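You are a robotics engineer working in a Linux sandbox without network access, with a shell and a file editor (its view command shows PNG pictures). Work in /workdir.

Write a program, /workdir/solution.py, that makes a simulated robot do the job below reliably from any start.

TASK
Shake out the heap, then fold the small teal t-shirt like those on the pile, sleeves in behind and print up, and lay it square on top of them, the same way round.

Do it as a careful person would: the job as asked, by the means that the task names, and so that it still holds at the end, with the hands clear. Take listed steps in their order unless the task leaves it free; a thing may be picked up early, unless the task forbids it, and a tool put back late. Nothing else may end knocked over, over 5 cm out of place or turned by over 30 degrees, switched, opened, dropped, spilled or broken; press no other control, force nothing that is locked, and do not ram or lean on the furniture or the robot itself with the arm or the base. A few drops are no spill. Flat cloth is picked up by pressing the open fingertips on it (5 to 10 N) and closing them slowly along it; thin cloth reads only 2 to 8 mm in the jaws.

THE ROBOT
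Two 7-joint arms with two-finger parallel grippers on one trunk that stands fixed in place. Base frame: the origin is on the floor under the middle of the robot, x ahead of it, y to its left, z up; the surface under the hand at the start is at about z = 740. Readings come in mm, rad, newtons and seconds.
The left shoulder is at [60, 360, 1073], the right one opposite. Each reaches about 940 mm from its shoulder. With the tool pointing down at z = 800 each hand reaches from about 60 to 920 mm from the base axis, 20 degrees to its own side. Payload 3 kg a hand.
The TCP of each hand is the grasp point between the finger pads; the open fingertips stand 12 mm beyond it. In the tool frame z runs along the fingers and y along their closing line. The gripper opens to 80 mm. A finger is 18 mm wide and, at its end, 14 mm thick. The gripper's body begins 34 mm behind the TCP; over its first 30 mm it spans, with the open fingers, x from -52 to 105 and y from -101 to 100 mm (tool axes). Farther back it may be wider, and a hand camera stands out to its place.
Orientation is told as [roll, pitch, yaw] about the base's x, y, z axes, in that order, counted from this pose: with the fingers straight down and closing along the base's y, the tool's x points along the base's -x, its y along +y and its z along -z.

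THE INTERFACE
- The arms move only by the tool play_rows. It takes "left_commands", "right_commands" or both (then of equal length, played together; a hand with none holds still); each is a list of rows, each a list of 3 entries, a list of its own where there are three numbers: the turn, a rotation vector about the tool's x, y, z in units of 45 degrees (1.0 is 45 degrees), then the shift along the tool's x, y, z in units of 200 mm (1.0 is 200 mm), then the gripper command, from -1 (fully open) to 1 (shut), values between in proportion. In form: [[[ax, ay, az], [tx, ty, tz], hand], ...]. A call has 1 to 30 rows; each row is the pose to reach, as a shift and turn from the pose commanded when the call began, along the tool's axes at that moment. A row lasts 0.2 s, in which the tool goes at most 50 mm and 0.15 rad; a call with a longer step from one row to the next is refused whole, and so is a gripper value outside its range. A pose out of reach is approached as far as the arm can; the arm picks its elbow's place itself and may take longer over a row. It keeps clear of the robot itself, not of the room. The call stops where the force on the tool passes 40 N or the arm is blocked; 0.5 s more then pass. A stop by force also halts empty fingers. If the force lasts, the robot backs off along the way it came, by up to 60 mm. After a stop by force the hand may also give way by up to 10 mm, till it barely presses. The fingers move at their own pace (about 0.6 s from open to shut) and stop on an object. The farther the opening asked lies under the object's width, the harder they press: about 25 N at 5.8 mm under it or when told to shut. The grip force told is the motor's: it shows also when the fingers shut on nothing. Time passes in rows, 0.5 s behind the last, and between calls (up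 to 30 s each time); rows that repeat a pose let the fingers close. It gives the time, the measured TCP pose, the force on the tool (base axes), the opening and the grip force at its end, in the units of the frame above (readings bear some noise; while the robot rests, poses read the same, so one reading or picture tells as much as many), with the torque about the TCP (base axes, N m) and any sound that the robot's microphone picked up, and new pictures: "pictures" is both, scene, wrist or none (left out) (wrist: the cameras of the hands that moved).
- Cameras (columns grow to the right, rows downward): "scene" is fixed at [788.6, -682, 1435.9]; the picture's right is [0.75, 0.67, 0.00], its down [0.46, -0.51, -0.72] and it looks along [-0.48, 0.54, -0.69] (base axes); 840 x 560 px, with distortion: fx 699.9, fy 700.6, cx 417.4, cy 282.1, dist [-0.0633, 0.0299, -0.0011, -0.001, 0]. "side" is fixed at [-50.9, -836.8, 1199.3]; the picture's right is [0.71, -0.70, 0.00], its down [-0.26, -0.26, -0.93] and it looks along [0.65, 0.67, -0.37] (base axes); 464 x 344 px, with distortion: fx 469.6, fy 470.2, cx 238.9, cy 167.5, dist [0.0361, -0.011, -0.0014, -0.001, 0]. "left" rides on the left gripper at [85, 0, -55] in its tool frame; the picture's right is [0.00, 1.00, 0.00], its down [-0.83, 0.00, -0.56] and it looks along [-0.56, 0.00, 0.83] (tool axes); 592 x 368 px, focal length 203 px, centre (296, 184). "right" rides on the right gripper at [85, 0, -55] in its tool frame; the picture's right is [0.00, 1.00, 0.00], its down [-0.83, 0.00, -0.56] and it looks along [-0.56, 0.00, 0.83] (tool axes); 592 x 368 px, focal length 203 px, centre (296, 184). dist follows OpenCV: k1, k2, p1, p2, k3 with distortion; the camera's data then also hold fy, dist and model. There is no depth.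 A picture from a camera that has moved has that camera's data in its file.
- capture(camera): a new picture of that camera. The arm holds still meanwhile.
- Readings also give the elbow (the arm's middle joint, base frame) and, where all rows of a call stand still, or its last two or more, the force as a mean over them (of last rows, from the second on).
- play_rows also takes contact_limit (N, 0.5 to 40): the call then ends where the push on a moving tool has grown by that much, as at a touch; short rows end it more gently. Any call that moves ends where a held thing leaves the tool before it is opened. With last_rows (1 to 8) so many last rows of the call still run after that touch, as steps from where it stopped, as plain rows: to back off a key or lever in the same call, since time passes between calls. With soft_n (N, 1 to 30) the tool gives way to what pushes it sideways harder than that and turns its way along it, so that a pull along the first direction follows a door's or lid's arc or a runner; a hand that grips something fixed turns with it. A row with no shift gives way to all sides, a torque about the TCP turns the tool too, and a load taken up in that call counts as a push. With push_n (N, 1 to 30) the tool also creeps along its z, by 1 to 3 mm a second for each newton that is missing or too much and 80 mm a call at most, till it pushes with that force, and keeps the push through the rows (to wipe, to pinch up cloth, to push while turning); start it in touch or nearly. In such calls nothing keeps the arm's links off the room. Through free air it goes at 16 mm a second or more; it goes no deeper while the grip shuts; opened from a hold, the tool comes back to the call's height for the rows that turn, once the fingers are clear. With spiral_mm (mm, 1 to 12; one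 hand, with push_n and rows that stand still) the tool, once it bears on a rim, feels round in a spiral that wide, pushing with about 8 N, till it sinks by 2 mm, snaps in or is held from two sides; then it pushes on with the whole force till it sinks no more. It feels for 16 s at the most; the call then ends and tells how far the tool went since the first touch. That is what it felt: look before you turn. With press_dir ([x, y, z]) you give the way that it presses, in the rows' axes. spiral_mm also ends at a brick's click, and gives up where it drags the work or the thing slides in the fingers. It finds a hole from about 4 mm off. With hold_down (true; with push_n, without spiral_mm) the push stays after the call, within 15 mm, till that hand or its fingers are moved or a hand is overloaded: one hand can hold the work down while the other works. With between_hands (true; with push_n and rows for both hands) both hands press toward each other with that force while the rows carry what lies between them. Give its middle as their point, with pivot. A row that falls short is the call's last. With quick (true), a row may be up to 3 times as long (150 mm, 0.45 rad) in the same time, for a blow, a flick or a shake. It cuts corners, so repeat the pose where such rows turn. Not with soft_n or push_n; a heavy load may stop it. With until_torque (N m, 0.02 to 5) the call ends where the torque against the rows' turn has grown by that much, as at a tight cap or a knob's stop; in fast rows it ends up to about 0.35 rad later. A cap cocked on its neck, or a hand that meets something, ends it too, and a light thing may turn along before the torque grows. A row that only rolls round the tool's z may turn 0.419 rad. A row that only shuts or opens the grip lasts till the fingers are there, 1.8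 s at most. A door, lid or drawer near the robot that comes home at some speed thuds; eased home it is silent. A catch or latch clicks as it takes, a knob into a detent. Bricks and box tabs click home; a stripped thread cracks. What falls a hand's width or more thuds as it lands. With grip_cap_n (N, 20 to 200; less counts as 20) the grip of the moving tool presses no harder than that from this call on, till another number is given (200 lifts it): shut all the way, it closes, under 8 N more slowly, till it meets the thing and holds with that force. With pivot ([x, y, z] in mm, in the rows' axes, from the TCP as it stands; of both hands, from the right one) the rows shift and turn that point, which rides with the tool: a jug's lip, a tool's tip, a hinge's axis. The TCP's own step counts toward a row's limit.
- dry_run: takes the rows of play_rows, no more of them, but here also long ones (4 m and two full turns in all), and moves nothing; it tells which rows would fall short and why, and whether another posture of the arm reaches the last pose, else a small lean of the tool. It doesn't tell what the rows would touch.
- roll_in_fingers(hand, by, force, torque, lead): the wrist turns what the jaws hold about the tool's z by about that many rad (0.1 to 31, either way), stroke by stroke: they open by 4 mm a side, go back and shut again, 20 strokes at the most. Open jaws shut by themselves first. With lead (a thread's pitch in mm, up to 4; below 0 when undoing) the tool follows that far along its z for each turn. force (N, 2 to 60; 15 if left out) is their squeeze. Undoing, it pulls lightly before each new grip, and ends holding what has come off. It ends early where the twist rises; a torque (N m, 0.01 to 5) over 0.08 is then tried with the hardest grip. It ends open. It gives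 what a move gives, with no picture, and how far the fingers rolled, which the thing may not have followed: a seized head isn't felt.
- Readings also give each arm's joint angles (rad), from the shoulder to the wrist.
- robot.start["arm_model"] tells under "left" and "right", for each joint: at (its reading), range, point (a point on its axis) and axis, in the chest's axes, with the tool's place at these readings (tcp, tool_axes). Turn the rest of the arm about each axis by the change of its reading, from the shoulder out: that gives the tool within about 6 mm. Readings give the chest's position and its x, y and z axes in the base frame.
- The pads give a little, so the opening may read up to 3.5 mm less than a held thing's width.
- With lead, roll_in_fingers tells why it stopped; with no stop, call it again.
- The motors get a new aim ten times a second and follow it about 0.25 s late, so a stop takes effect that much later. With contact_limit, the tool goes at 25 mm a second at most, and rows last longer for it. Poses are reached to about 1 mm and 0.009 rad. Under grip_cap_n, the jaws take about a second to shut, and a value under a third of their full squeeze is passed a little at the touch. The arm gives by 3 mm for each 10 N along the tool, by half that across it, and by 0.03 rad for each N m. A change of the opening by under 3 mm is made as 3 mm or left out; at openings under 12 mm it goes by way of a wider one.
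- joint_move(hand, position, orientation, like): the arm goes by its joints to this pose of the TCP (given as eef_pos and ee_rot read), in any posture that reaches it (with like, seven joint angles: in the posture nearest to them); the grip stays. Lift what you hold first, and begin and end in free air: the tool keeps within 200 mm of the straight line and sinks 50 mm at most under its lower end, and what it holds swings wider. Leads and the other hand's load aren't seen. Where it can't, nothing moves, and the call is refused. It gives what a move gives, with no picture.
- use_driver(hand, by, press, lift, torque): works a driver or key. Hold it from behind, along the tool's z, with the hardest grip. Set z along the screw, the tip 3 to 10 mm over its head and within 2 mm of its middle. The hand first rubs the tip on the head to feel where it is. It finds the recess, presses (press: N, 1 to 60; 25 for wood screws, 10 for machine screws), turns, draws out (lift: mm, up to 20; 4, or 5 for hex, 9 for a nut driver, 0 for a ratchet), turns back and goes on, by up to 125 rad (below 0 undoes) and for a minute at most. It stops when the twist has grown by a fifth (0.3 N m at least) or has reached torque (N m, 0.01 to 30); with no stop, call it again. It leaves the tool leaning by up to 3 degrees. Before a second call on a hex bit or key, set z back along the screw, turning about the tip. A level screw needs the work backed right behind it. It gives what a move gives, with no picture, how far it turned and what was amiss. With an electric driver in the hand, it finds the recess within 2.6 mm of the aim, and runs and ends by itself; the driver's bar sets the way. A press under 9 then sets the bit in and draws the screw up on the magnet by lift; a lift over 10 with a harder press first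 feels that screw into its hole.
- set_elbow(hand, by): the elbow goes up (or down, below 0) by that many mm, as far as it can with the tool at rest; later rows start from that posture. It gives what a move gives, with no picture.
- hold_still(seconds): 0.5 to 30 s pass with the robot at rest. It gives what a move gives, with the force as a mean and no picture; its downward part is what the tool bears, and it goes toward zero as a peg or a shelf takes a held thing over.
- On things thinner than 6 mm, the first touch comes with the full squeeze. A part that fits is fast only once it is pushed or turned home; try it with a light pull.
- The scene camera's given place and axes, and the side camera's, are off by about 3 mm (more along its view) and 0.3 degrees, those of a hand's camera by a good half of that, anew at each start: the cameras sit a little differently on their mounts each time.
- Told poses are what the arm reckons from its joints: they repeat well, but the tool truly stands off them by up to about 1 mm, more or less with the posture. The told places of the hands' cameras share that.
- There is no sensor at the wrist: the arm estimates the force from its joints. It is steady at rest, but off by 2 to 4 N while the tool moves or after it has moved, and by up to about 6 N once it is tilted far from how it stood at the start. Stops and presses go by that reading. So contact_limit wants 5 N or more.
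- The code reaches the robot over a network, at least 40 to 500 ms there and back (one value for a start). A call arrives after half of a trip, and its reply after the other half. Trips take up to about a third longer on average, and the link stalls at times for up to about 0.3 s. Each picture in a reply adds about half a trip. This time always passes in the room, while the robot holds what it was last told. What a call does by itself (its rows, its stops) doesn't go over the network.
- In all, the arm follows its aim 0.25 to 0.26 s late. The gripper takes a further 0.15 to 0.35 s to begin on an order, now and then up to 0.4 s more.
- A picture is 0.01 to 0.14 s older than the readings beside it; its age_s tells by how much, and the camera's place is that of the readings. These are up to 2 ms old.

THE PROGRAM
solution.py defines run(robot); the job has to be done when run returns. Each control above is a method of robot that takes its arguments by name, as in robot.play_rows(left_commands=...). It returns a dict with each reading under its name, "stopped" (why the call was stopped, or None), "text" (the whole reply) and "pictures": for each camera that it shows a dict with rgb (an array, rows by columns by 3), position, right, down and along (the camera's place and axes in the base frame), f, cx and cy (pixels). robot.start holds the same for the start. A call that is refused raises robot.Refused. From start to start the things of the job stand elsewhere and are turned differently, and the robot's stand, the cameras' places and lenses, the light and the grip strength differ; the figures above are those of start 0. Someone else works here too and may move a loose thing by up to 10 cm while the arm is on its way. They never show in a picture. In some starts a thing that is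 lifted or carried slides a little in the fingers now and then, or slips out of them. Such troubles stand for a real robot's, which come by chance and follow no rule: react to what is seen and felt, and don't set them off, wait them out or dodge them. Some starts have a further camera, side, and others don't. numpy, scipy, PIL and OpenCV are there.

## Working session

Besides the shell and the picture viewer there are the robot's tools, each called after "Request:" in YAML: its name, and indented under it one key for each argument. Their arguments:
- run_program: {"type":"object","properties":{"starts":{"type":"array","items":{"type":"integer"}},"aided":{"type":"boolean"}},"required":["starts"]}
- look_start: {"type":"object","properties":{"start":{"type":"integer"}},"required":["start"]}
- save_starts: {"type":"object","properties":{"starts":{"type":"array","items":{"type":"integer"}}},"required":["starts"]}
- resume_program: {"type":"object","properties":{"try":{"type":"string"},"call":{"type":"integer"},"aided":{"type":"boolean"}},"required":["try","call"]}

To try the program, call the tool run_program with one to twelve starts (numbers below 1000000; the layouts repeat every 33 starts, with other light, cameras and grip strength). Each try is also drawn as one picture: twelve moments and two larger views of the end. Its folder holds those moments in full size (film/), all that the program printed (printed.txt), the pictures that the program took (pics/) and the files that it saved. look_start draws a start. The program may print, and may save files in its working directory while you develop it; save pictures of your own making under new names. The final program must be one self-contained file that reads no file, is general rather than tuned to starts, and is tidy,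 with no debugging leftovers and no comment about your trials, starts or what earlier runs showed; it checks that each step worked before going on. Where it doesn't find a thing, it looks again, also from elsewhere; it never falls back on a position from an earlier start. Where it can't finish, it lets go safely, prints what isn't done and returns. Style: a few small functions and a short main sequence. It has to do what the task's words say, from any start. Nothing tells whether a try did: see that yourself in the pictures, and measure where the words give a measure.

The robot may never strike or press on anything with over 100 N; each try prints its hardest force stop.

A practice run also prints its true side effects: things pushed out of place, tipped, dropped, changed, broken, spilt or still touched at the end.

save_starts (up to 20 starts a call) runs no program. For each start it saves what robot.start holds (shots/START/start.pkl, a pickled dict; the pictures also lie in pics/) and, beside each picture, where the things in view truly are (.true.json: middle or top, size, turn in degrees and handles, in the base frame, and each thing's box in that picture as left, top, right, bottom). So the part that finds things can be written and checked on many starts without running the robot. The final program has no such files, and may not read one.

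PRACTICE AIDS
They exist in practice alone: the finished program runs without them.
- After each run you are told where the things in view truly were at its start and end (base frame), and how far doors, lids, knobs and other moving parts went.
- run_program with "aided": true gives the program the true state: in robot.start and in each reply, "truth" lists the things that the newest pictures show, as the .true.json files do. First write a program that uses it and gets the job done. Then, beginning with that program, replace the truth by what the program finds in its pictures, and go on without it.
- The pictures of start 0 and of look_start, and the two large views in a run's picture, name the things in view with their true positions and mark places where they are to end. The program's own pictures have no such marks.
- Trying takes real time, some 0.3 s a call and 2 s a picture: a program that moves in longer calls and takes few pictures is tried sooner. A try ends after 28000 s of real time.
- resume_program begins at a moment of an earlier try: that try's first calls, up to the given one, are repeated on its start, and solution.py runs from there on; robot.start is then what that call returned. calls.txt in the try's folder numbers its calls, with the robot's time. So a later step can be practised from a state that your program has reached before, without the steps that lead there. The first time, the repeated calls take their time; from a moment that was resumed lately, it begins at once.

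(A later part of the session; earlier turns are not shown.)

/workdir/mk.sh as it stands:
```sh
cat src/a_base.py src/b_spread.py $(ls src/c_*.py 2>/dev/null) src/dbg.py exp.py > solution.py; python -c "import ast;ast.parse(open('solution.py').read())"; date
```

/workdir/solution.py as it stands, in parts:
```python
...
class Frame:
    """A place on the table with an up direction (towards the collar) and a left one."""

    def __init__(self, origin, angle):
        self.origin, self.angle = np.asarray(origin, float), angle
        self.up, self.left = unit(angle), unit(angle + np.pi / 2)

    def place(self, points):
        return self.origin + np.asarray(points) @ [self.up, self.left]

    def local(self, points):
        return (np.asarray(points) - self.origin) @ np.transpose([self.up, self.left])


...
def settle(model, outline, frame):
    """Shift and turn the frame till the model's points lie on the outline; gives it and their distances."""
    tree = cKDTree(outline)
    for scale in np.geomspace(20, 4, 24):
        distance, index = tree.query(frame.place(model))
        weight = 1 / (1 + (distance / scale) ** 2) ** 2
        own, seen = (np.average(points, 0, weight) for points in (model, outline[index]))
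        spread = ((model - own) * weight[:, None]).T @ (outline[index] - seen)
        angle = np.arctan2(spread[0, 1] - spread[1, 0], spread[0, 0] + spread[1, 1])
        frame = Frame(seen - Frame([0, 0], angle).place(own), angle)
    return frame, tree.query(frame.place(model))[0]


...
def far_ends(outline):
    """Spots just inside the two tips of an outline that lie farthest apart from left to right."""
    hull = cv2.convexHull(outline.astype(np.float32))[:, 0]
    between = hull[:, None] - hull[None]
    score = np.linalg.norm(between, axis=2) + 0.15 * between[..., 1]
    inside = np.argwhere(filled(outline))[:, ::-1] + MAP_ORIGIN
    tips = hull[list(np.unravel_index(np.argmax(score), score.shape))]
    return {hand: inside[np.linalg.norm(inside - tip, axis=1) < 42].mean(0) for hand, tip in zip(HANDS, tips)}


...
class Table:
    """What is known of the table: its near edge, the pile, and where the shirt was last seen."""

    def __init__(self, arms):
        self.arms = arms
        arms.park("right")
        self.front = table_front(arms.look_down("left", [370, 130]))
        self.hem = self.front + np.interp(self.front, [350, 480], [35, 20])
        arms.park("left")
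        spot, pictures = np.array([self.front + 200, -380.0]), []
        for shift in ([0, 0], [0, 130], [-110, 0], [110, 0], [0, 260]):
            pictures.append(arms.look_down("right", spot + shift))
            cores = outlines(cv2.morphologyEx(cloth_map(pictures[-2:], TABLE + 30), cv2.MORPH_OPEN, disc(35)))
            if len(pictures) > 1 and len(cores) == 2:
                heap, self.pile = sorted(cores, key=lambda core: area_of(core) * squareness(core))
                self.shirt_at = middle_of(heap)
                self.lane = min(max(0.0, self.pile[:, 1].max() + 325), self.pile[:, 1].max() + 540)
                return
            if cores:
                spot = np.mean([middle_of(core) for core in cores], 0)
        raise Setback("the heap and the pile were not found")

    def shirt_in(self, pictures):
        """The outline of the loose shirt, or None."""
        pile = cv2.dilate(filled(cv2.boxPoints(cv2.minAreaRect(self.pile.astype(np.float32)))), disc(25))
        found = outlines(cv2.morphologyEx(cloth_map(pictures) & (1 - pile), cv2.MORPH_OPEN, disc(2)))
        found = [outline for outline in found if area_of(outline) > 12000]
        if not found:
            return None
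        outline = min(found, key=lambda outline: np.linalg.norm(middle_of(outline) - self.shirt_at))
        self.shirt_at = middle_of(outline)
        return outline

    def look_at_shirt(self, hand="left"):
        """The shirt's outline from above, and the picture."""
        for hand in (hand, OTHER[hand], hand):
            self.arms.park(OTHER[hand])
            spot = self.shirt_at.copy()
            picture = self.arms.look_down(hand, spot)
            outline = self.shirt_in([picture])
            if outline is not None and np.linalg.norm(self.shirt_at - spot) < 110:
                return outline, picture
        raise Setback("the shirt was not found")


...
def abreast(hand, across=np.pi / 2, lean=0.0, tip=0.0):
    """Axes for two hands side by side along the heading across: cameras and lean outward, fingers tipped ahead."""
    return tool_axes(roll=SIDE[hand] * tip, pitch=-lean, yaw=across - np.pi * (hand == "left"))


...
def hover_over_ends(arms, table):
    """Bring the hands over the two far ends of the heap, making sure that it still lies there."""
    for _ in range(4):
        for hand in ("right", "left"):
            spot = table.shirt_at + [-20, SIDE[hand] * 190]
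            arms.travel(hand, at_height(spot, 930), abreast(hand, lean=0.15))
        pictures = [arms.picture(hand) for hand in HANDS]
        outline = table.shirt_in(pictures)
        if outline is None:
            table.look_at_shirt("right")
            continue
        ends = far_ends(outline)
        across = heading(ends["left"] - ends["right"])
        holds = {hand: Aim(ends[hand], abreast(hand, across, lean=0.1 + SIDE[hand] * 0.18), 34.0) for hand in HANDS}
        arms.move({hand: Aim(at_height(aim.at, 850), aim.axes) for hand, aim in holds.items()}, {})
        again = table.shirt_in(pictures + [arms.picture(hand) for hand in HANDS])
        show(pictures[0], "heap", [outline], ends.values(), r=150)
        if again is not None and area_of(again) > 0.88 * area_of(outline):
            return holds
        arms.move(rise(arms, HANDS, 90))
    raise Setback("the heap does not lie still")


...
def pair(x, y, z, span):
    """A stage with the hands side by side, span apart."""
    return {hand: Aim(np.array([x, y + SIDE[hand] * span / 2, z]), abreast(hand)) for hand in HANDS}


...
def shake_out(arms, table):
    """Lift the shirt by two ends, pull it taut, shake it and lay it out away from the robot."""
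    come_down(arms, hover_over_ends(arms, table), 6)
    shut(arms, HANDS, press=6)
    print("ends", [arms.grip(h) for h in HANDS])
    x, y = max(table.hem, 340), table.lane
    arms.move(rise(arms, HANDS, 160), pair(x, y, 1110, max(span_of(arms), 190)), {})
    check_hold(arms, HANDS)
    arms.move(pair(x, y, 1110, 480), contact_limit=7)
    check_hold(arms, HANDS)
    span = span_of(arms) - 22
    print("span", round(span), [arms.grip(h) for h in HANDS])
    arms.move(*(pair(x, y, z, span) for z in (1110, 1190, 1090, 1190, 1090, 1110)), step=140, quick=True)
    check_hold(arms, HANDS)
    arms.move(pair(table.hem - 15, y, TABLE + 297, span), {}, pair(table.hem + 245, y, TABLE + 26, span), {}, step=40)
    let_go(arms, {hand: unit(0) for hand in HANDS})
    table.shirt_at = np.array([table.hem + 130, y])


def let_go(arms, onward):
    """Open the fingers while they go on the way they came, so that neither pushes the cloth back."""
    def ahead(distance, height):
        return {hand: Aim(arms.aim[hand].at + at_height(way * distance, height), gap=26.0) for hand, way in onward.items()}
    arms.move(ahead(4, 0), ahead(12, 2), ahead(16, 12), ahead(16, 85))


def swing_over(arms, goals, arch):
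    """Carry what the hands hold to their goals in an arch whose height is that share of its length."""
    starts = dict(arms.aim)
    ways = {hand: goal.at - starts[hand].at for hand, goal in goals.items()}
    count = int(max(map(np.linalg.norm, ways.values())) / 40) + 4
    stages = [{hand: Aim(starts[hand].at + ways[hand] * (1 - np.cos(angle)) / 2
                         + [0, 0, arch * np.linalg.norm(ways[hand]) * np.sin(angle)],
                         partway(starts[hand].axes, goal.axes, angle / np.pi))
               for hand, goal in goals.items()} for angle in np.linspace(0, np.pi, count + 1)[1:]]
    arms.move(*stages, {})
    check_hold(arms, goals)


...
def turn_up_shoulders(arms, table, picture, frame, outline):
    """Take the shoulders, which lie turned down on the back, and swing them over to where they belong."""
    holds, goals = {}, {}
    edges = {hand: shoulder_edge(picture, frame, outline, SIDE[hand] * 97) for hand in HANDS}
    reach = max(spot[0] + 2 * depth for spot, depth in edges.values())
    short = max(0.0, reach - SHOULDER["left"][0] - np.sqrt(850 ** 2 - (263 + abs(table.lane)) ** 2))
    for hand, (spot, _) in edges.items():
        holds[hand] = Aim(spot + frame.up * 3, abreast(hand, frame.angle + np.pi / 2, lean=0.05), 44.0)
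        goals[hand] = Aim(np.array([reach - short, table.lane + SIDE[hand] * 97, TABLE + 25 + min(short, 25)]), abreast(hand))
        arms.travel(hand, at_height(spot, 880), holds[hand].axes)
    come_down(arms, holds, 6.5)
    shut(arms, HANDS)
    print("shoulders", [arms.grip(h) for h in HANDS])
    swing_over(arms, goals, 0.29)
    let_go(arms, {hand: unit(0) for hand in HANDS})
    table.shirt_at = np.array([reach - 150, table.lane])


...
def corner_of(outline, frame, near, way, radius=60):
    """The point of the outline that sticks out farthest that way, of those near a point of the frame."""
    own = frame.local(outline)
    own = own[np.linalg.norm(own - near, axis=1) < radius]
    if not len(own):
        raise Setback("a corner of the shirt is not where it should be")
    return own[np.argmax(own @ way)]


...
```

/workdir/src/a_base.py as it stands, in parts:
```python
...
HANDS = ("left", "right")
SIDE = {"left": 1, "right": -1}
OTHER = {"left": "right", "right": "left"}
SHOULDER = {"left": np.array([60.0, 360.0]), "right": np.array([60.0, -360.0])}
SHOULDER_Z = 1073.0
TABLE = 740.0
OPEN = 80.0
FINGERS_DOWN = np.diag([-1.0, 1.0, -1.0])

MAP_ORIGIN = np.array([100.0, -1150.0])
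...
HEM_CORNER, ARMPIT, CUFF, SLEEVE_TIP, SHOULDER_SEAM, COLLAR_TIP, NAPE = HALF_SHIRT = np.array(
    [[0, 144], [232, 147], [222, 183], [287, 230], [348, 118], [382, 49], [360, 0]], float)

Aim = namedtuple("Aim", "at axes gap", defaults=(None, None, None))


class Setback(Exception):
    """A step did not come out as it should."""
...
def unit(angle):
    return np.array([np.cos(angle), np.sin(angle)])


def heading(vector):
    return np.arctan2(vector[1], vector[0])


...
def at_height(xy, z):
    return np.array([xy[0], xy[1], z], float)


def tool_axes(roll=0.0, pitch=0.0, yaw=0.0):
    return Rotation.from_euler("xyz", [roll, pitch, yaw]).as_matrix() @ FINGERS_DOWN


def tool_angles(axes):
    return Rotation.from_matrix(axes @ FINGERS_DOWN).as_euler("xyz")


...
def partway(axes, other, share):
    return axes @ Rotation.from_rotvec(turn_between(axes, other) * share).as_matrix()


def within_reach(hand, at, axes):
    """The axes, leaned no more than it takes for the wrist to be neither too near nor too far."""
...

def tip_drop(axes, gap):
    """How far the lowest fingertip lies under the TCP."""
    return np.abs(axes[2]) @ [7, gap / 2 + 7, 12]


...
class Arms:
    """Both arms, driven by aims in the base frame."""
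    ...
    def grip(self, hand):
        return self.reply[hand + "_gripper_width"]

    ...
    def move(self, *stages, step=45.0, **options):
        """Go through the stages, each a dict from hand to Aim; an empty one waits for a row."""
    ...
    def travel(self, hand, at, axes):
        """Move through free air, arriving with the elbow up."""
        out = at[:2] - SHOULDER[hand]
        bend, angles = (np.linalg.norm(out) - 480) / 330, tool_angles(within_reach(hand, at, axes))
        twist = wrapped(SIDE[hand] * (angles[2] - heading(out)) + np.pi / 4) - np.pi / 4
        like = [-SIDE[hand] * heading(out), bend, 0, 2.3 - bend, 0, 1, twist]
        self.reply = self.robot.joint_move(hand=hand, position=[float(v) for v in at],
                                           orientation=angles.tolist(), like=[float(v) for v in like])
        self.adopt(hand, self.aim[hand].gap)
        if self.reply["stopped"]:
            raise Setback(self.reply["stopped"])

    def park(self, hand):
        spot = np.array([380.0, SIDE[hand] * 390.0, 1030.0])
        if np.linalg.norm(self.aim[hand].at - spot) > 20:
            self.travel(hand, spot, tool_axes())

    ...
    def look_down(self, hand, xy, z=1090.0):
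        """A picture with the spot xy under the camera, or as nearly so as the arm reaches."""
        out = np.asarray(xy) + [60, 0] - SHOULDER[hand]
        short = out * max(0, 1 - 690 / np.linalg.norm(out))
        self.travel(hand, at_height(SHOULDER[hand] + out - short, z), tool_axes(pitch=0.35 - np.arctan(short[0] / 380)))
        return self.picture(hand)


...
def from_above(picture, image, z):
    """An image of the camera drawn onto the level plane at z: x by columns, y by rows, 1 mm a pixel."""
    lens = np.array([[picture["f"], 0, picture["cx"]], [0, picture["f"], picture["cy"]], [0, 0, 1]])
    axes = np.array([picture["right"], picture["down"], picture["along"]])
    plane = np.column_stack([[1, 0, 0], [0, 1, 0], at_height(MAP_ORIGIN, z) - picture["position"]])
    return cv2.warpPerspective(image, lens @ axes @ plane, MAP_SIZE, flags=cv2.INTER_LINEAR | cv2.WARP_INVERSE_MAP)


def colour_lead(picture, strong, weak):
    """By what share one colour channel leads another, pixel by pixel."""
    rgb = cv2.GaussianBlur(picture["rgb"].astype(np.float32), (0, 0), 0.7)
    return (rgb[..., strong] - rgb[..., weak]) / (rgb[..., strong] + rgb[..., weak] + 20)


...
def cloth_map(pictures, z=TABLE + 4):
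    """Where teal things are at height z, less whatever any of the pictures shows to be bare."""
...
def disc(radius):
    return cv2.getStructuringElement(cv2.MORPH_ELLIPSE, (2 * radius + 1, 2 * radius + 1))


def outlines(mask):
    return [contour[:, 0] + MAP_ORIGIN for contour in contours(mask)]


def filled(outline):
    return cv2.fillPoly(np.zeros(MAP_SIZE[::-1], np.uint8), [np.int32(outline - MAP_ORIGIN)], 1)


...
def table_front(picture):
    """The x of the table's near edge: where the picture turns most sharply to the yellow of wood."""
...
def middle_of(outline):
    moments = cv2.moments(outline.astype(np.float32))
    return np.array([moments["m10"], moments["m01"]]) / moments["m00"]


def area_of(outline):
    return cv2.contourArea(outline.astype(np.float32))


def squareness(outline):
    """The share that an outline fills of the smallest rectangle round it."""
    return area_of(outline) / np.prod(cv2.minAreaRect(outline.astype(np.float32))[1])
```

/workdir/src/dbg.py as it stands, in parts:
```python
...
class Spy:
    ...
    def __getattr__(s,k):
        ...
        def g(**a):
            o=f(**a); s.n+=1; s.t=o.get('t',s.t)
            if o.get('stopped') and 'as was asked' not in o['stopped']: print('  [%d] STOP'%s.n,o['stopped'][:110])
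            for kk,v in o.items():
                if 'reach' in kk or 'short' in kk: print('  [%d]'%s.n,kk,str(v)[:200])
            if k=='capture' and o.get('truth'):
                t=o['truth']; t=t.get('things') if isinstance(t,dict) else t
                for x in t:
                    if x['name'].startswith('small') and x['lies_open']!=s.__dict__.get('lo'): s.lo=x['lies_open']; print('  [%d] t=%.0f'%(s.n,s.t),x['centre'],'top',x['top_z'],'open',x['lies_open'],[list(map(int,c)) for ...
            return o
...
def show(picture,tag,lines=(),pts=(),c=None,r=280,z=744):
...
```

View /workdir/tmp/a.png

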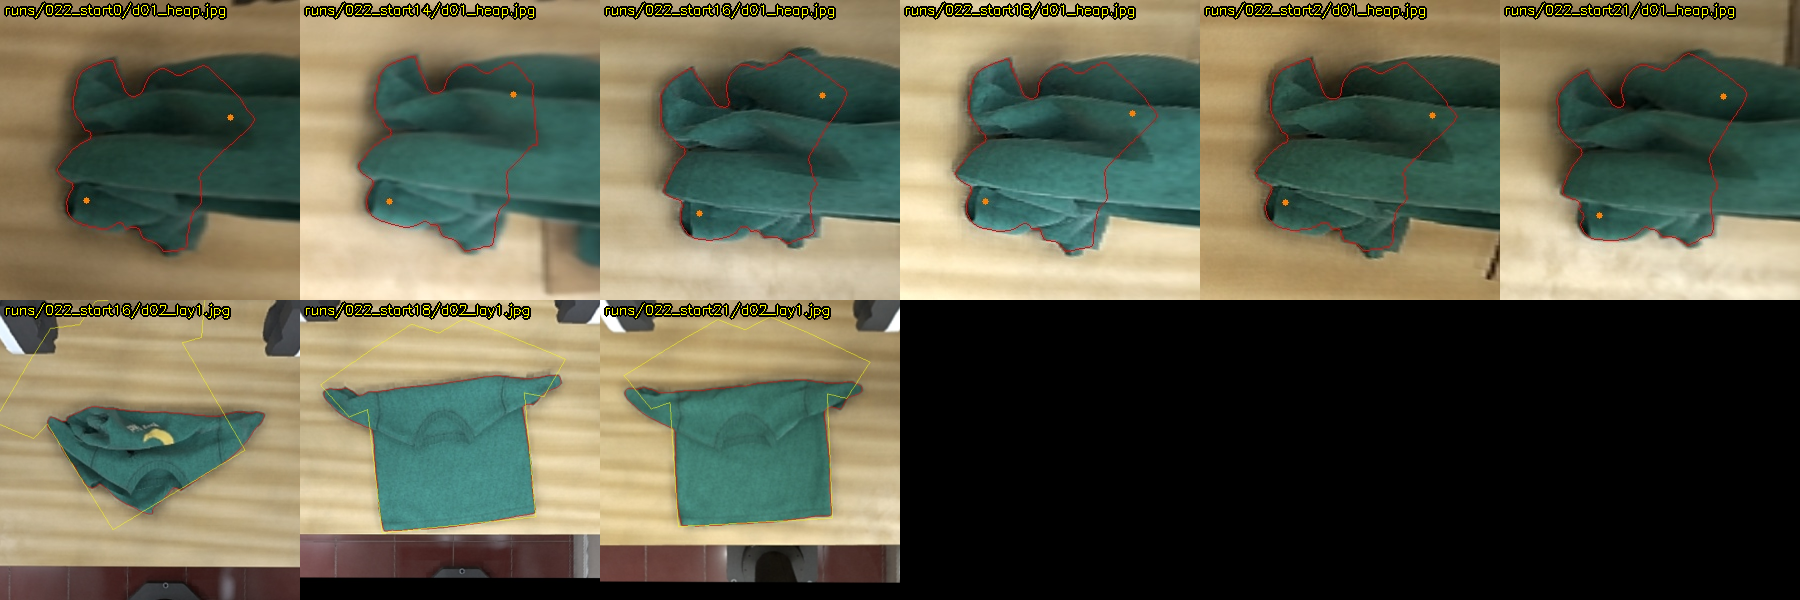

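```bash
cd /workdir; mkdir -p old; cp -r src old/src1; python - <<'E'
s=open('/workdir/src/a_base.py').read()
s=s.replace('''    [[0, 144], [232, 147], [222, 183], [287, 230], [348, 118], [382, 49], [360, 0]], float)
''','''    [[0, 144], [232, 147], [222, 183], [287, 230], [348, 118], [382, 49], [360, 0]], float)
# Half a folded shirt as (up from its centre, out from the middle).
HALF_FOLDED = np.array([[-95, 78], [-85, 87], [68, 87], [96, 48], [86, 0]], float)
FOLD_LINE = 88.0
''').replace('''TABLE = 740.0
''','''TABLE = 740.0
PILE_TOP = TABLE + 45
''').replace('''Aim = namedtuple("Aim", "at axes gap", defaults=(None, None, None))
''','''Aim = namedtuple("Aim", "at axes gap", defaults=(None, None, None))
View = namedtuple("View", "outline picture")
''').replace('''def tip_drop(''','''def reach_to(hand, xy):
    return np.linalg.norm(xy[:2] - SHOULDER[hand])


def tip_drop(''').replace('''        """Move through free air, arriving with the elbow up."""
''','''        """Move through free air, arriving with the elbow up."""
        if self.aim[hand].at[2] < TABLE + 95:
            self.move({hand: Aim(at_height(self.aim[hand].at, TABLE + 120))})
''')
open('/workdir/src/a_base.py','w').write(s)
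E
cat > src/b_spread.py <<'E'


def print_in(view, z):
    """The spots of the yellow print that show inside an outline."""
    yellow = from_above(view.picture, colour_lead(view.picture, 0, 2), z) > 0.1
    return np.argwhere(yellow & (cv2.erode(filled(view.outline), disc(4)) > 0))[:, ::-1] + MAP_ORIGIN


# ---------------------------------------------------------------- the shirt's shape

class Frame:
    """A place on the table with an up direction (towards the collar) and a left one."""

    def __init__(self, origin, angle):
        self.origin, self.angle = np.asarray(origin, float), angle
        self.up, self.left = unit(angle), unit(angle + np.pi / 2)

    def place(self, points):
        return self.origin + np.asarray(points) @ [self.up, self.left]

    def local(self, points):
        return (np.asarray(points) - self.origin) @ np.transpose([self.up, self.left])


def edge_of(half):
    """Points about 5 mm apart all round a shape of which the left half is given."""
    corners = np.vstack([half, half[-2::-1] * [1, -1], half[:1]])
    return np.vstack([np.linspace(a, b, int(np.linalg.norm(b - a) / 5), endpoint=False)
                      for a, b in zip(corners, corners[1:])])


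def settle(model, outline, frame):
    """Shift and turn the frame till the model's points lie on the outline; gives it and their distances."""
    tree = cKDTree(outline)
    for scale in np.geomspace(20, 4, 24):
        distance, index = tree.query(frame.place(model))
        weight = 1 / (1 + (distance / scale) ** 2) ** 2
        own, seen = (np.average(points, 0, weight) for points in (model, outline[index]))
        spread = ((model - own) * weight[:, None]).T @ (outline[index] - seen)
        angle = np.arctan2(spread[0, 1] - spread[1, 0], spread[0, 0] + spread[1, 1])
        frame = Frame(seen - Frame([0, 0], angle).place(own), angle)
    return frame, tree.query(frame.place(model))[0]


def fit_shirt(outline):
    """The frame at the middle of the hem that fits best, and the shares of the body's and the top's edge that do."""
    edge, fits = edge_of(HALF_SHIRT), []
    for angle in (-0.4, 0, 0.4):
        frame = Frame(middle_of(outline), angle)
        hem = np.percentile(frame.local(outline)[:, 0], 8)
        fits.append(settle(edge, outline, Frame(frame.place([hem, 0]), angle)))
    frame, distance = max(fits, key=lambda fit: np.sum(fit[1] < 7))
    body, top = edge[:, 0] < 200, edge[:, 0] > 310
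    return frame, np.mean(distance[body] < 12), np.mean(distance[top] < 18)


def fit_strip(outline, frame):
    """The frame at the near end of a strip, midway between its long edges; its half width and its length."""
    own = frame.local(outline)
    ups = np.linspace(own[:, 0].min() + 25, own[:, 0].max() - 45, 12)
    sides = np.array([np.percentile(own[np.abs(own[:, 0] - up) < 5, 1], [0, 100]) for up in ups])
    slope, offset = np.polyfit(ups, sides.mean(1), 1)
    frame = Frame(frame.place([0, offset]), frame.angle + np.arctan(slope))
    own = frame.local(cv2.convexHull(outline.astype(np.float32))[:, 0])
    near = np.mean([own[np.argmin(own @ [1, slant]), 0] for slant in (-0.25, 0.25)])
    return Frame(frame.place([near, 0]), frame.angle), np.median(np.ptp(sides, axis=1)) / 2, own[:, 0].max() - near


def corner_of(outline, frame, near, way, radius=80):
    """The point of the outline that sticks out farthest that way, of those near a point of the frame."""
    own = frame.local(outline)
    own = own[np.linalg.norm(own - near, axis=1) < radius]
    if not len(own):
        raise Setback("a corner of the shirt is not where it should be")
    return own[np.argmax(own @ way)]


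def far_ends(outline):
    """Spots just inside the two tips of an outline that lie farthest apart from left to right."""
    hull = cv2.convexHull(outline.astype(np.float32))[:, 0]
    between = hull[:, None] - hull[None]
    score = np.linalg.norm(between, axis=2) + 0.15 * between[..., 1]
    inside = np.argwhere(filled(outline))[:, ::-1] + MAP_ORIGIN
    tips = hull[list(np.unravel_index(np.argmax(score), score.shape))]
    return {hand: inside[np.linalg.norm(inside - tip, axis=1) < 34].mean(0) for hand, tip in zip(HANDS, tips)}


# ---------------------------------------------------------------- finding things

class Table:
    """What is known of the table: its near edge, the pile, and where the shirt was last seen."""

    def __init__(self, arms):
        self.arms = arms
        arms.park("right")
        self.front = table_front(arms.look_down("left", [370, 130]))
        self.hem = self.front + np.interp(self.front, [350, 520], [35, 15])
        arms.park("left")
        spot, pictures = np.array([self.front + 200, -380.0]), []
        for shift in ([0, 0], [0, 130], [-110, 0], [110, 0], [0, 260]):
            pictures.append(arms.look_down("right", spot + shift))
            cores = outlines(cv2.morphologyEx(cloth_map(pictures[-2:], TABLE + 30), cv2.MORPH_OPEN, disc(35)))
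            if len(pictures) > 1 and len(cores) == 2:
                heap, self.pile = sorted(cores, key=lambda core: area_of(core) * squareness(core))
                self.shirt_at = middle_of(heap)
                self.lane = min(max(0.0, self.pile[:, 1].max() + 325), self.pile[:, 1].max() + 540)
                return
            if cores:
                spot = np.mean([middle_of(core) for core in cores], 0)
        raise Setback("the heap and the pile were not found")

    def shirt_in(self, pictures):
        """The outline of the loose shirt, or None."""
        pile = cv2.dilate(filled(cv2.boxPoints(cv2.minAreaRect(self.pile.astype(np.float32)))), disc(25))
        found = outlines(cv2.morphologyEx(cloth_map(pictures) & (1 - pile), cv2.MORPH_OPEN, disc(2)))
        found = [outline for outline in found if area_of(outline) > 12000]
        if not found:
            return None
        outline = min(found, key=lambda outline: np.linalg.norm(middle_of(outline) - self.shirt_at))
        self.shirt_at = middle_of(outline)
        return outline

    def look_at_shirt(self, hand="left"):
        for hand in (hand, OTHER[hand], hand):
            self.arms.park(OTHER[hand])
            spot = self.shirt_at.copy()
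            picture = self.arms.look_down(hand, spot)
            outline = self.shirt_in([picture])
            if outline is not None and np.linalg.norm(self.shirt_at - spot) < 110:
                return View(outline, picture)
        raise Setback("the shirt was not found")

    def look_at_pile(self, z):
        """The pile from straight above, its outline taken at the height z."""
        self.arms.park("left")
        spot = middle_of(self.pile)
        for _ in range(3):
            picture = self.arms.look_down("right", spot, 1020)
            found = [outline for outline in outlines(cloth_map([picture], z)) if area_of(outline) > 20000]
            if not found:
                spot = spot + [-60, 60]
                continue
            outline = min(found, key=lambda outline: np.linalg.norm(middle_of(outline) - spot))
            if np.linalg.norm(middle_of(outline) - spot) < 45:
                return View(outline, picture)
            spot = middle_of(outline)
        raise Setback("the pile was not found")


# ---------------------------------------------------------------- taking hold and letting go

def abreast(hand, across=np.pi / 2, lean=0.0, tip=0.0):
    """Axes for two hands side by side along the heading across: cameras and lean outward, fingers tipped ahead."""
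    return tool_axes(roll=SIDE[hand] * tip, pitch=-lean, yaw=across - np.pi * (hand == "left"))


def come_down(arms, holds):
    """Lower open fingers; the height in each hand's Aim is that of its lowest fingertip."""
    lowest = {}
    for hand, (at, axes, gap) in holds.items():
        axes = within_reach(hand, at + [0, 0, 12], axes)
        lowest[hand] = Aim(at + [0, 0, tip_drop(axes, gap)], axes, gap)
    arms.move(*({hand: aim._replace(at=aim.at + [0, 0, height]) for hand, aim in lowest.items()}
                for height in (45, 18, 7, 3, 0, 0)))


def take_hold(arms, holds, press=None, thickest=12.0):
    """Pinch the cloth, pressing on it if asked; a hand that gets none, or too much, tries again."""
    for _ in range(3):
        come_down(arms, holds)
        close = {hand: Aim(gap=0.0) for hand in holds}
        if press:
            arms.move({hand: Aim() for hand in holds}, {}, {}, close, {}, push_n=press)
        else:
            arms.move(close, {})
        print("grip", {hand: arms.grip(hand) for hand in holds})
        holds = {hand: aim._replace(at=aim.at + [0, 0, 1.5], gap=aim.gap - 6) if holding(arms, hand) else
                 aim._replace(at=aim.at - [0, 0, 2], gap=aim.gap + 6)
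                 for hand, aim in holds.items() if not holding(arms, hand) or arms.grip(hand) > thickest}
        if not holds:
            return
        arms.move({hand: Aim(gap=aim.gap) for hand, aim in holds.items()}, {}, rise(arms, holds, 45))
    raise Setback("the fingers do not get a good hold of the cloth")


def holding(arms, hand):
    return arms.aim[hand].gap == 0 and arms.grip(hand) > 0.7


def check_hold(arms, hands):
    for hand in hands:
        if not holding(arms, hand):
            raise Setback(f"the cloth slipped out of the {hand} hand")


def rise(arms, hands, height):
    return {hand: Aim(arms.aim[hand].at + [0, 0, height]) for hand in hands}


def swing_over(arms, goals, arch):
    """Carry what the hands hold to their goals in an arch whose height is that share of its length."""
    starts = dict(arms.aim)
    ways = {hand: goal.at - starts[hand].at for hand, goal in goals.items()}
    count = int(max(map(np.linalg.norm, ways.values())) / 40) + 4
    stages = [{hand: Aim(starts[hand].at + ways[hand] * (1 - np.cos(angle)) / 2
                         + [0, 0, arch * np.linalg.norm(ways[hand]) * np.sin(angle)],
                         partway(starts[hand].axes, goal.axes, angle / np.pi))
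               for hand, goal in goals.items()} for angle in np.linspace(0, np.pi, count + 1)[1:]]
    arms.move(*stages, {})
    check_hold(arms, goals)


def let_go(arms, hands, onward, height=85):
    """Open the fingers while they go on the way they came, so that neither pushes the cloth back."""
    arms.move(*({hand: Aim(arms.aim[hand].at + at_height(onward * distance, up), gap=26.0) for hand in hands}
                for distance, up in ((4, 0), (12, 2), (16, 12), (16, height))))


# ---------------------------------------------------------------- shaking out

def holds_at_ends(arms, table):
    """Bring the hands over the two far ends of the heap, making sure that it still lies there."""
    for _ in range(4):
        for hand in ("right", "left"):
            spot = table.shirt_at + [-20, SIDE[hand] * 190]
            arms.travel(hand, at_height(spot, 930), abreast(hand, lean=0.15))
        pictures = [arms.picture(hand) for hand in HANDS]
        outline = table.shirt_in(pictures)
        if outline is None:
            table.look_at_shirt("right")
            continue
        holds = {hand: Aim(at_height(end, TABLE + 6), abreast(hand, lean=0.1 + SIDE[hand] * 0.18), 28.0)
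                 for hand, end in far_ends(outline).items()}
        arms.move({hand: Aim(at_height(aim.at, 850), aim.axes) for hand, aim in holds.items()}, {})
        again = table.shirt_in(pictures + [arms.picture(hand) for hand in HANDS])
        show(pictures[0], "heap", [outline], [aim.at for aim in holds.values()], r=150)
        if again is not None and area_of(again) > 0.88 * area_of(outline):
            return holds
        arms.move(rise(arms, HANDS, 90))
    raise Setback("the heap does not lie still")


def pair(x, y, z, span):
    """A stage with the hands side by side, span apart."""
    return {hand: Aim(np.array([x, y + SIDE[hand] * span / 2, z]), abreast(hand)) for hand in HANDS}


def span_of(arms):
    return np.linalg.norm(arms.aim["left"].at - arms.aim["right"].at)


def shake_out(arms, table):
    """Lift the shirt by two ends, pull it taut, shake it and lay it out away from the robot."""
    take_hold(arms, holds_at_ends(arms, table), press=6, thickest=5.0)
    x, y = max(table.hem, 340), table.lane
    # It is first drawn clear of the pile, which a sleeve may lie against.
    arms.move(*({hand: Aim(arms.aim[hand].at + [0, 85 + SIDE[hand] * wider, up]) for hand in HANDS}
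                for wider, up in ((5, 10), (20, 160))), pair(x, y, 1110, max(span_of(arms), 270)), {})
    check_hold(arms, HANDS)
    arms.move(pair(x, y, 1110, 430), contact_limit=7)
    check_hold(arms, HANDS)
    span = span_of(arms) - 20 * bool(arms.reply["stopped"])
    print("span", round(span), [arms.grip(h) for h in HANDS])
    arms.move(*(pair(x, y, z, span) for z in (1110, 1190, 1090, 1190, 1090, 1110)), step=140, quick=True)
    check_hold(arms, HANDS)
    arms.move(pair(table.hem - 15, y, TABLE + 297, span), {}, pair(table.hem + 245, y, TABLE + 26, span), {}, step=40)
    let_go(arms, HANDS, unit(0))
    table.shirt_at = np.array([table.hem + 130, y])


def shoulder_edge(view, frame, out):
    """Where the edge of a shoulder that lies turned down on the back shows as a dark line, and how far down."""
    own = frame.local(view.outline)
    crease = own[np.abs(own[:, 1] - out) < 15, 0].max()
    ups, aside = np.arange(crease - 130, crease - 40), np.arange(-20, 15)
    points = frame.place(np.stack(np.broadcast_arrays(ups[:, None] + 0.55 * aside, out + np.sign(out) * aside), -1))
    green = from_above(view.picture, view.picture["rgb"][..., 1].astype(np.float32), TABLE + 8)
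    shade = np.log(1 + cv2.remap(green, np.float32(points - MAP_ORIGIN), None, cv2.INTER_LINEAR).mean(1))
    likely = np.exp(-((ups - (2 * crease - 353)) / 22) ** 2)
    dip = (gaussian_filter1d(shade, 9) - gaussian_filter1d(shade, 2) + 0.02) * likely
    print("edge", round(crease), round(crease - ups[np.argmax(dip)]), np.round(dip.max(), 3))
    return frame.place([ups[np.argmax(dip)], out]), crease - ups[np.argmax(dip)]


def turn_up_shoulders(arms, table, view, frame):
    """Take the shoulders, which lie turned down on the back, and swing them over to where they belong."""
    holds, goals = {}, {}
    edges = {hand: shoulder_edge(view, frame, SIDE[hand] * 97) for hand in HANDS}
    reach = max(spot[0] + 2 * depth for spot, depth in edges.values())
    short = max(0.0, reach - SHOULDER["left"][0] - np.sqrt(850 ** 2 - (263 + abs(table.lane)) ** 2))
    for hand, (spot, _) in edges.items():
        holds[hand] = Aim(at_height(spot + frame.up * 3, TABLE + 6), abreast(hand, frame.angle + np.pi / 2, lean=0.05), 44.0)
        goals[hand] = Aim(np.array([reach - short, table.lane + SIDE[hand] * 97, TABLE + 25 + min(short, 25)]), abreast(hand))
        arms.travel(hand, at_height(spot, 880), holds[hand].axes)
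    take_hold(arms, holds, thickest=3.1)
    swing_over(arms, goals, 0.29)
    let_go(arms, HANDS, unit(0))
    table.shirt_at = np.array([reach - 150, table.lane])


def spread_out(arms, table):
    """Get the shirt to lie flat on its front with the collar away from the robot."""
    shake_out(arms, table)
    view = table.look_at_shirt()
    frame, body, top = fit_shirt(view.outline)
    show(view.picture, "lay", [view.outline, frame.place(edge_of(HALF_SHIRT))]); print("lay", round(body, 2), round(top, 2), frame.origin.round())
    if body > 0.75 and top < 0.7:
        turn_up_shoulders(arms, table, view, frame)
        view = table.look_at_shirt()
        frame, body, top = fit_shirt(view.outline)
        show(view.picture, "flat", [view.outline, frame.place(edge_of(HALF_SHIRT))]); print("flat", round(body, 2), round(top, 2))
    if body < 0.75 or top < 0.7:
        raise Setback("the shirt does not lie flat")
    return view, frame
E
cat > src/c_fold.py <<'E'


# ---------------------------------------------------------------- folding

def side_hold(hand, frame, side, spot, roll):
    """Axes for closing across the shirt; at long reach the hand leans, and its camera must be on the rising side."""
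    flip = Rotation.from_rotvec([0, 0, np.pi * (reach_to(hand, spot) > 810)]).as_matrix()
    return tool_axes(roll=side * roll, yaw=frame.angle) @ flip


def fold_side(arms, table, view, frame, own_hand):
    """Lay the sleeve and the hem's corner of one side over onto the back, together."""
    side = SIDE[own_hand]
    mirror = np.array([1, side])
    sleeve = corner_of(view.outline, frame, SLEEVE_TIP * mirror, [0.25, 0.97] * mirror) - [3, 14] * mirror
    corner = corner_of(view.outline, frame, HEM_CORNER * mirror, [-0.4, 0.9] * mirror) + [14, -8] * mirror
    far = OTHER[own_hand] if reach_to(OTHER[own_hand], frame.place(sleeve)) < 790 else own_hand
    holds, goals = {}, {}
    for hand, start, out, height in ((far, sleeve, -16, 32), (OTHER[far], corner, 46, 24)):
        end = frame.place([start[0], side * out])
        short = max(0.0, reach_to(hand, end) - 855)
        end += short * unit(heading(SHOULDER[hand] - end))
        holds[hand] = Aim(at_height(frame.place(start), TABLE + 0.5), side_hold(hand, frame, side, end, -0.06), 34.0)
        goals[hand] = Aim(at_height(end, TABLE + height + min(short, 12)), side_hold(hand, frame, side, end, 0.3))
    for hand in sorted(holds, key=lambda hand: hand != own_hand):
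        arms.travel(hand, at_height(holds[hand].at, 850), holds[hand].axes)
    print("side", own_hand, far, sleeve.round(), corner.round())
    take_hold(arms, holds)
    swing_over(arms, goals, 0.38)
    let_go(arms, HANDS, -side * frame.left, 35)
    return table.look_at_shirt(OTHER[far])


def fold_sides(arms, table, view, frame):
    edge = edge_of(HALF_SHIRT)
    for hand in HANDS:
        view = fold_side(arms, table, view, frame, hand)
        edge = edge[SIDE[hand] * edge[:, 1] < FOLD_LINE - 12]
        frame = settle(edge, view.outline, frame)[0]
        own = frame.local(view.outline)
        widths = [(SIDE[hand] * own[np.abs(own[:, 0] - up) < 8, 1]).max(initial=0) for up in range(20, 340, 50)]
        show(view.picture, "side", [view.outline, frame.place(edge_of(HALF_SHIRT))]); print("   widths", np.int32(widths))
        if np.abs(np.array(widths) - FOLD_LINE).max() > 20:
            raise Setback(f"the {hand} side is not folded straight")
    return view, frame


def press_side_folds(arms, strip, half_width):
    """Set the long creases by pressing the open fingertips on them."""
    spots = [{hand: Aim(at_height(strip.place([up, SIDE[hand] * (half_width - 11)]), TABLE + height),
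                        abreast(hand, strip.angle + np.pi / 2, lean=0.25), 34.0) for hand in HANDS}
             for up, height in ((325, 20), (235, 20), (145, 18), (55, 18))]
    spots = [spot for spot in spots if all(reach_to(hand, aim.at) < 820 for hand, aim in spot.items())]
    for hand in sorted(HANDS, key=lambda hand: -arms.aim[hand].at[2]):
        arms.travel(hand, spots[0][hand].at + at_height(strip.left * SIDE[hand] * 30, 120), spots[0][hand].axes)
    arms.move(*({hand: aim._replace(at=aim.at + [0, 0, height]) for hand, aim in spot.items()}
                for spot in spots for height in (40, 16, 6, 2, 0, 40)))


def fold_in_half(arms, table, view, frame):
    """Lay the hem over onto the collar; gives the frame at the middle of the new crease."""
    strip, half_width, length = fit_strip(view.outline, frame)
    print("strip", round(half_width), round(length))
    press_side_folds(arms, strip, half_width)
    across, holds = strip.angle + np.pi / 2, {}
    for hand in HANDS:
        corner = corner_of(view.outline, strip, [0, SIDE[hand] * half_width], [-1, SIDE[hand]], 50)
        holds[hand] = Aim(at_height(strip.place(corner + [6, -SIDE[hand] * 8]), TABLE + 1), abreast(hand, across, 0.25, 0.06), 36.0)
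    take_hold(arms, holds)
    back = np.clip(strip.place([length, 0])[0] - 790, 0, 140)
    if back > 10:
        arms.move(*({hand: Aim(arms.aim[hand].at + at_height(-strip.up * distance, 14)) for hand in HANDS}
                    for distance in (0, back)), {}, step=25)
        strip = Frame(strip.place([-back, 0]), strip.angle)
    span = span_of(arms) + 6
    swing_over(arms, {hand: Aim(at_height(strip.place([length + 5, SIDE[hand] * span / 2]), TABLE + 36),
                                abreast(hand, across, 0.25, -0.4)) for hand in HANDS}, 0.32)
    let_go(arms, HANDS, strip.up)
    arms.move({hand: Aim(arms.aim[hand].at + [0, SIDE[hand] * 70, 40]) for hand in HANDS})
    table.shirt_at = strip.place([285, 0])
    view = table.look_at_shirt()
    packet, half_width, length = fit_strip(view.outline, strip)
    show(view.picture, "packet", [view.outline], [packet.origin], r=150); print("packet", round(half_width), round(length), round(squareness(view.outline), 2))
    if abs(half_width - FOLD_LINE) > 16 or abs(length - 198) > 26:
        raise Setback("the shirt is not folded to the pile's size")
    return packet
E
cat > src/c_lay.py <<'E'


# ---------------------------------------------------------------- onto the pile

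def find_pile(table):
    """The frame at the centre of the pile; its print lies towards the end away from the collar."""
    view = table.look_at_pile(PILE_TOP - 8)
    middle, spots = middle_of(view.outline), print_in(view, PILE_TOP)
    if len(spots) < 300:
        raise Setback("the print on the pile does not show")
    table.pile = view.outline
    pile = settle(edge_of(HALF_FOLDED), view.outline, Frame(middle, heading(middle - spots.mean(0))))[0]
    show(view.picture, "pile", [view.outline, pile.place(edge_of(HALF_FOLDED))], [spots.mean(0)], r=150, z=PILE_TOP - 8)
    print("pile", pile.origin.round(), round(np.degrees(pile.angle) - 90), len(spots), pile.local(spots.mean(0)).round())
    return pile


def lift_by_crease(arms, packet):
    """Pinch a ridge in the middle of the crease, which keeps the hanging shirt stiff, and lift it."""
    spot, axes = packet.place([22, 0]), tool_axes(yaw=packet.angle + np.pi / 2)
    arms.travel("right", at_height(spot, 880), axes)
    take_hold(arms, {"right": Aim(at_height(spot, TABLE + 7), axes, 66.0)}, press=10)
    arms.move(*({"right": Aim(at_height(packet.place([along, 0]), TABLE + up))}
                for along, up in ((30, 60), (50, 105), (82, 140), (115, 262))), {})
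    check_hold(arms, ["right"])


def lay_on_pile(arms, pile):
    """Turn the hanging shirt round and draw it down over the pile, from the collar's end to the near one."""
    end = np.interp(arms.grip("right"), [5, 6.5], [-68, -52])
    start = pile.place([end + 167, 0])
    yaw = max(pile.angle - np.pi / 2, heading(start - SHOULDER["right"]) - 2.04)
    now = arms.aim["right"]
    halfway = Aim(at_height((now.at[:2] + start) / 2, PILE_TOP + 220), tool_axes(yaw=(tool_angles(now.axes)[2] + yaw) / 2))
    arms.move({"right": halfway}, {"right": Aim(at_height(start, PILE_TOP + 205), tool_axes(yaw=yaw))}, {}, {})
    check_hold(arms, ["right"])
    arms.move(*({"right": Aim(at_height(start - pile.up * 167 * np.sin(angle), PILE_TOP + 27 + 130 * np.cos(angle)),
                              tool_axes(roll=0.5 * np.sin(angle), yaw=yaw))}
                for angle in np.linspace(0, np.pi / 2, 7)), {}, step=25)
    now = arms.aim["right"]
    arms.move({"right": Aim(now.at + [0, 0, 3], gap=30.0)}, {}, {}, {}, {}, {},
              *({"right": Aim(now.at - now.axes[:, 2] * distance)} for distance in (25, 90)), step=25)


def pat_flat(arms, pile):
    """Pat the shirt down all over with the open fingertips."""
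    axes = tool_axes(yaw=pile.angle)
    arms.travel("right", at_height(pile.place([-72, 40]), PILE_TOP + 110), axes)
    for spot in pile.place([[-72, 40], [-72, -40], [-25, -40], [-25, 40], [22, 40], [22, -40], [64, -38], [64, 38]]):
        arms.move(rise(arms, ["right"], max(PILE_TOP + 70 - arms.aim["right"].at[2], 0)),
                  {"right": Aim(at_height(spot, PILE_TOP + 70), axes, 40.0)}, {"right": Aim(at_height(spot, PILE_TOP + 41))})
        arms.move({"right": Aim(at_height(spot, PILE_TOP + 5))}, contact_limit=10)


def check_pile(table, pile):
    view = table.look_at_pile(PILE_TOP + 10)
    own, spots = pile.local(view.outline), print_in(view, PILE_TOP + 25)
    show(view.picture, "end", [view.outline, pile.place(edge_of(HALF_FOLDED))], r=150, z=PILE_TOP + 10)
    print("end", own.min(0).round(), own.max(0).round(), len(spots), pile.local(spots.mean(0)).round())
E
cat > exp.py <<'E'

@guarded
def run(robot):
    arms = Arms(robot)
    table = Table(arms); print('front',table.front,'lane',table.lane)
    view, frame = spread_out(arms, table)
    view, frame = fold_sides(arms, table, view, frame)
    packet = fold_in_half(arms, table, view, frame)
    pile = find_pile(table)
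    lift_by_crease(arms, packet)
    lay_on_pile(arms, pile)
    check_pile(table, pile)
    pat_flat(arms, pile)
    check_pile(table, pile)
E
python - <<'E'
s=open('/workdir/src/dbg.py').read()
s=s.replace("""print('  [%d] t=%.0f'%(s.n,s.t),x['centre'],'top',x['top_z'],'open',x['lies_open'],[list(map(int,c)) for c in x['own_corners']])""","""print('  [%d] t=%.0f'%(s.n,s.t),'top',x['top_z'],'open',x['lies_open'])""").replace("x['lies_open']!=s.__dict__.get('lo'): s.lo=x['lies_open']","(x['lies_open'],x['top_z'])!=s.__dict__.get('lo'): s.lo=(x['lies_open'],x['top_z'])")
open('/workdir/src/dbg.py','w').write(s)
E
sh mk.sh; python -m pyflakes solution.py 2>/dev/null | head
```

```text
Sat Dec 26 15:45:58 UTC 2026
```

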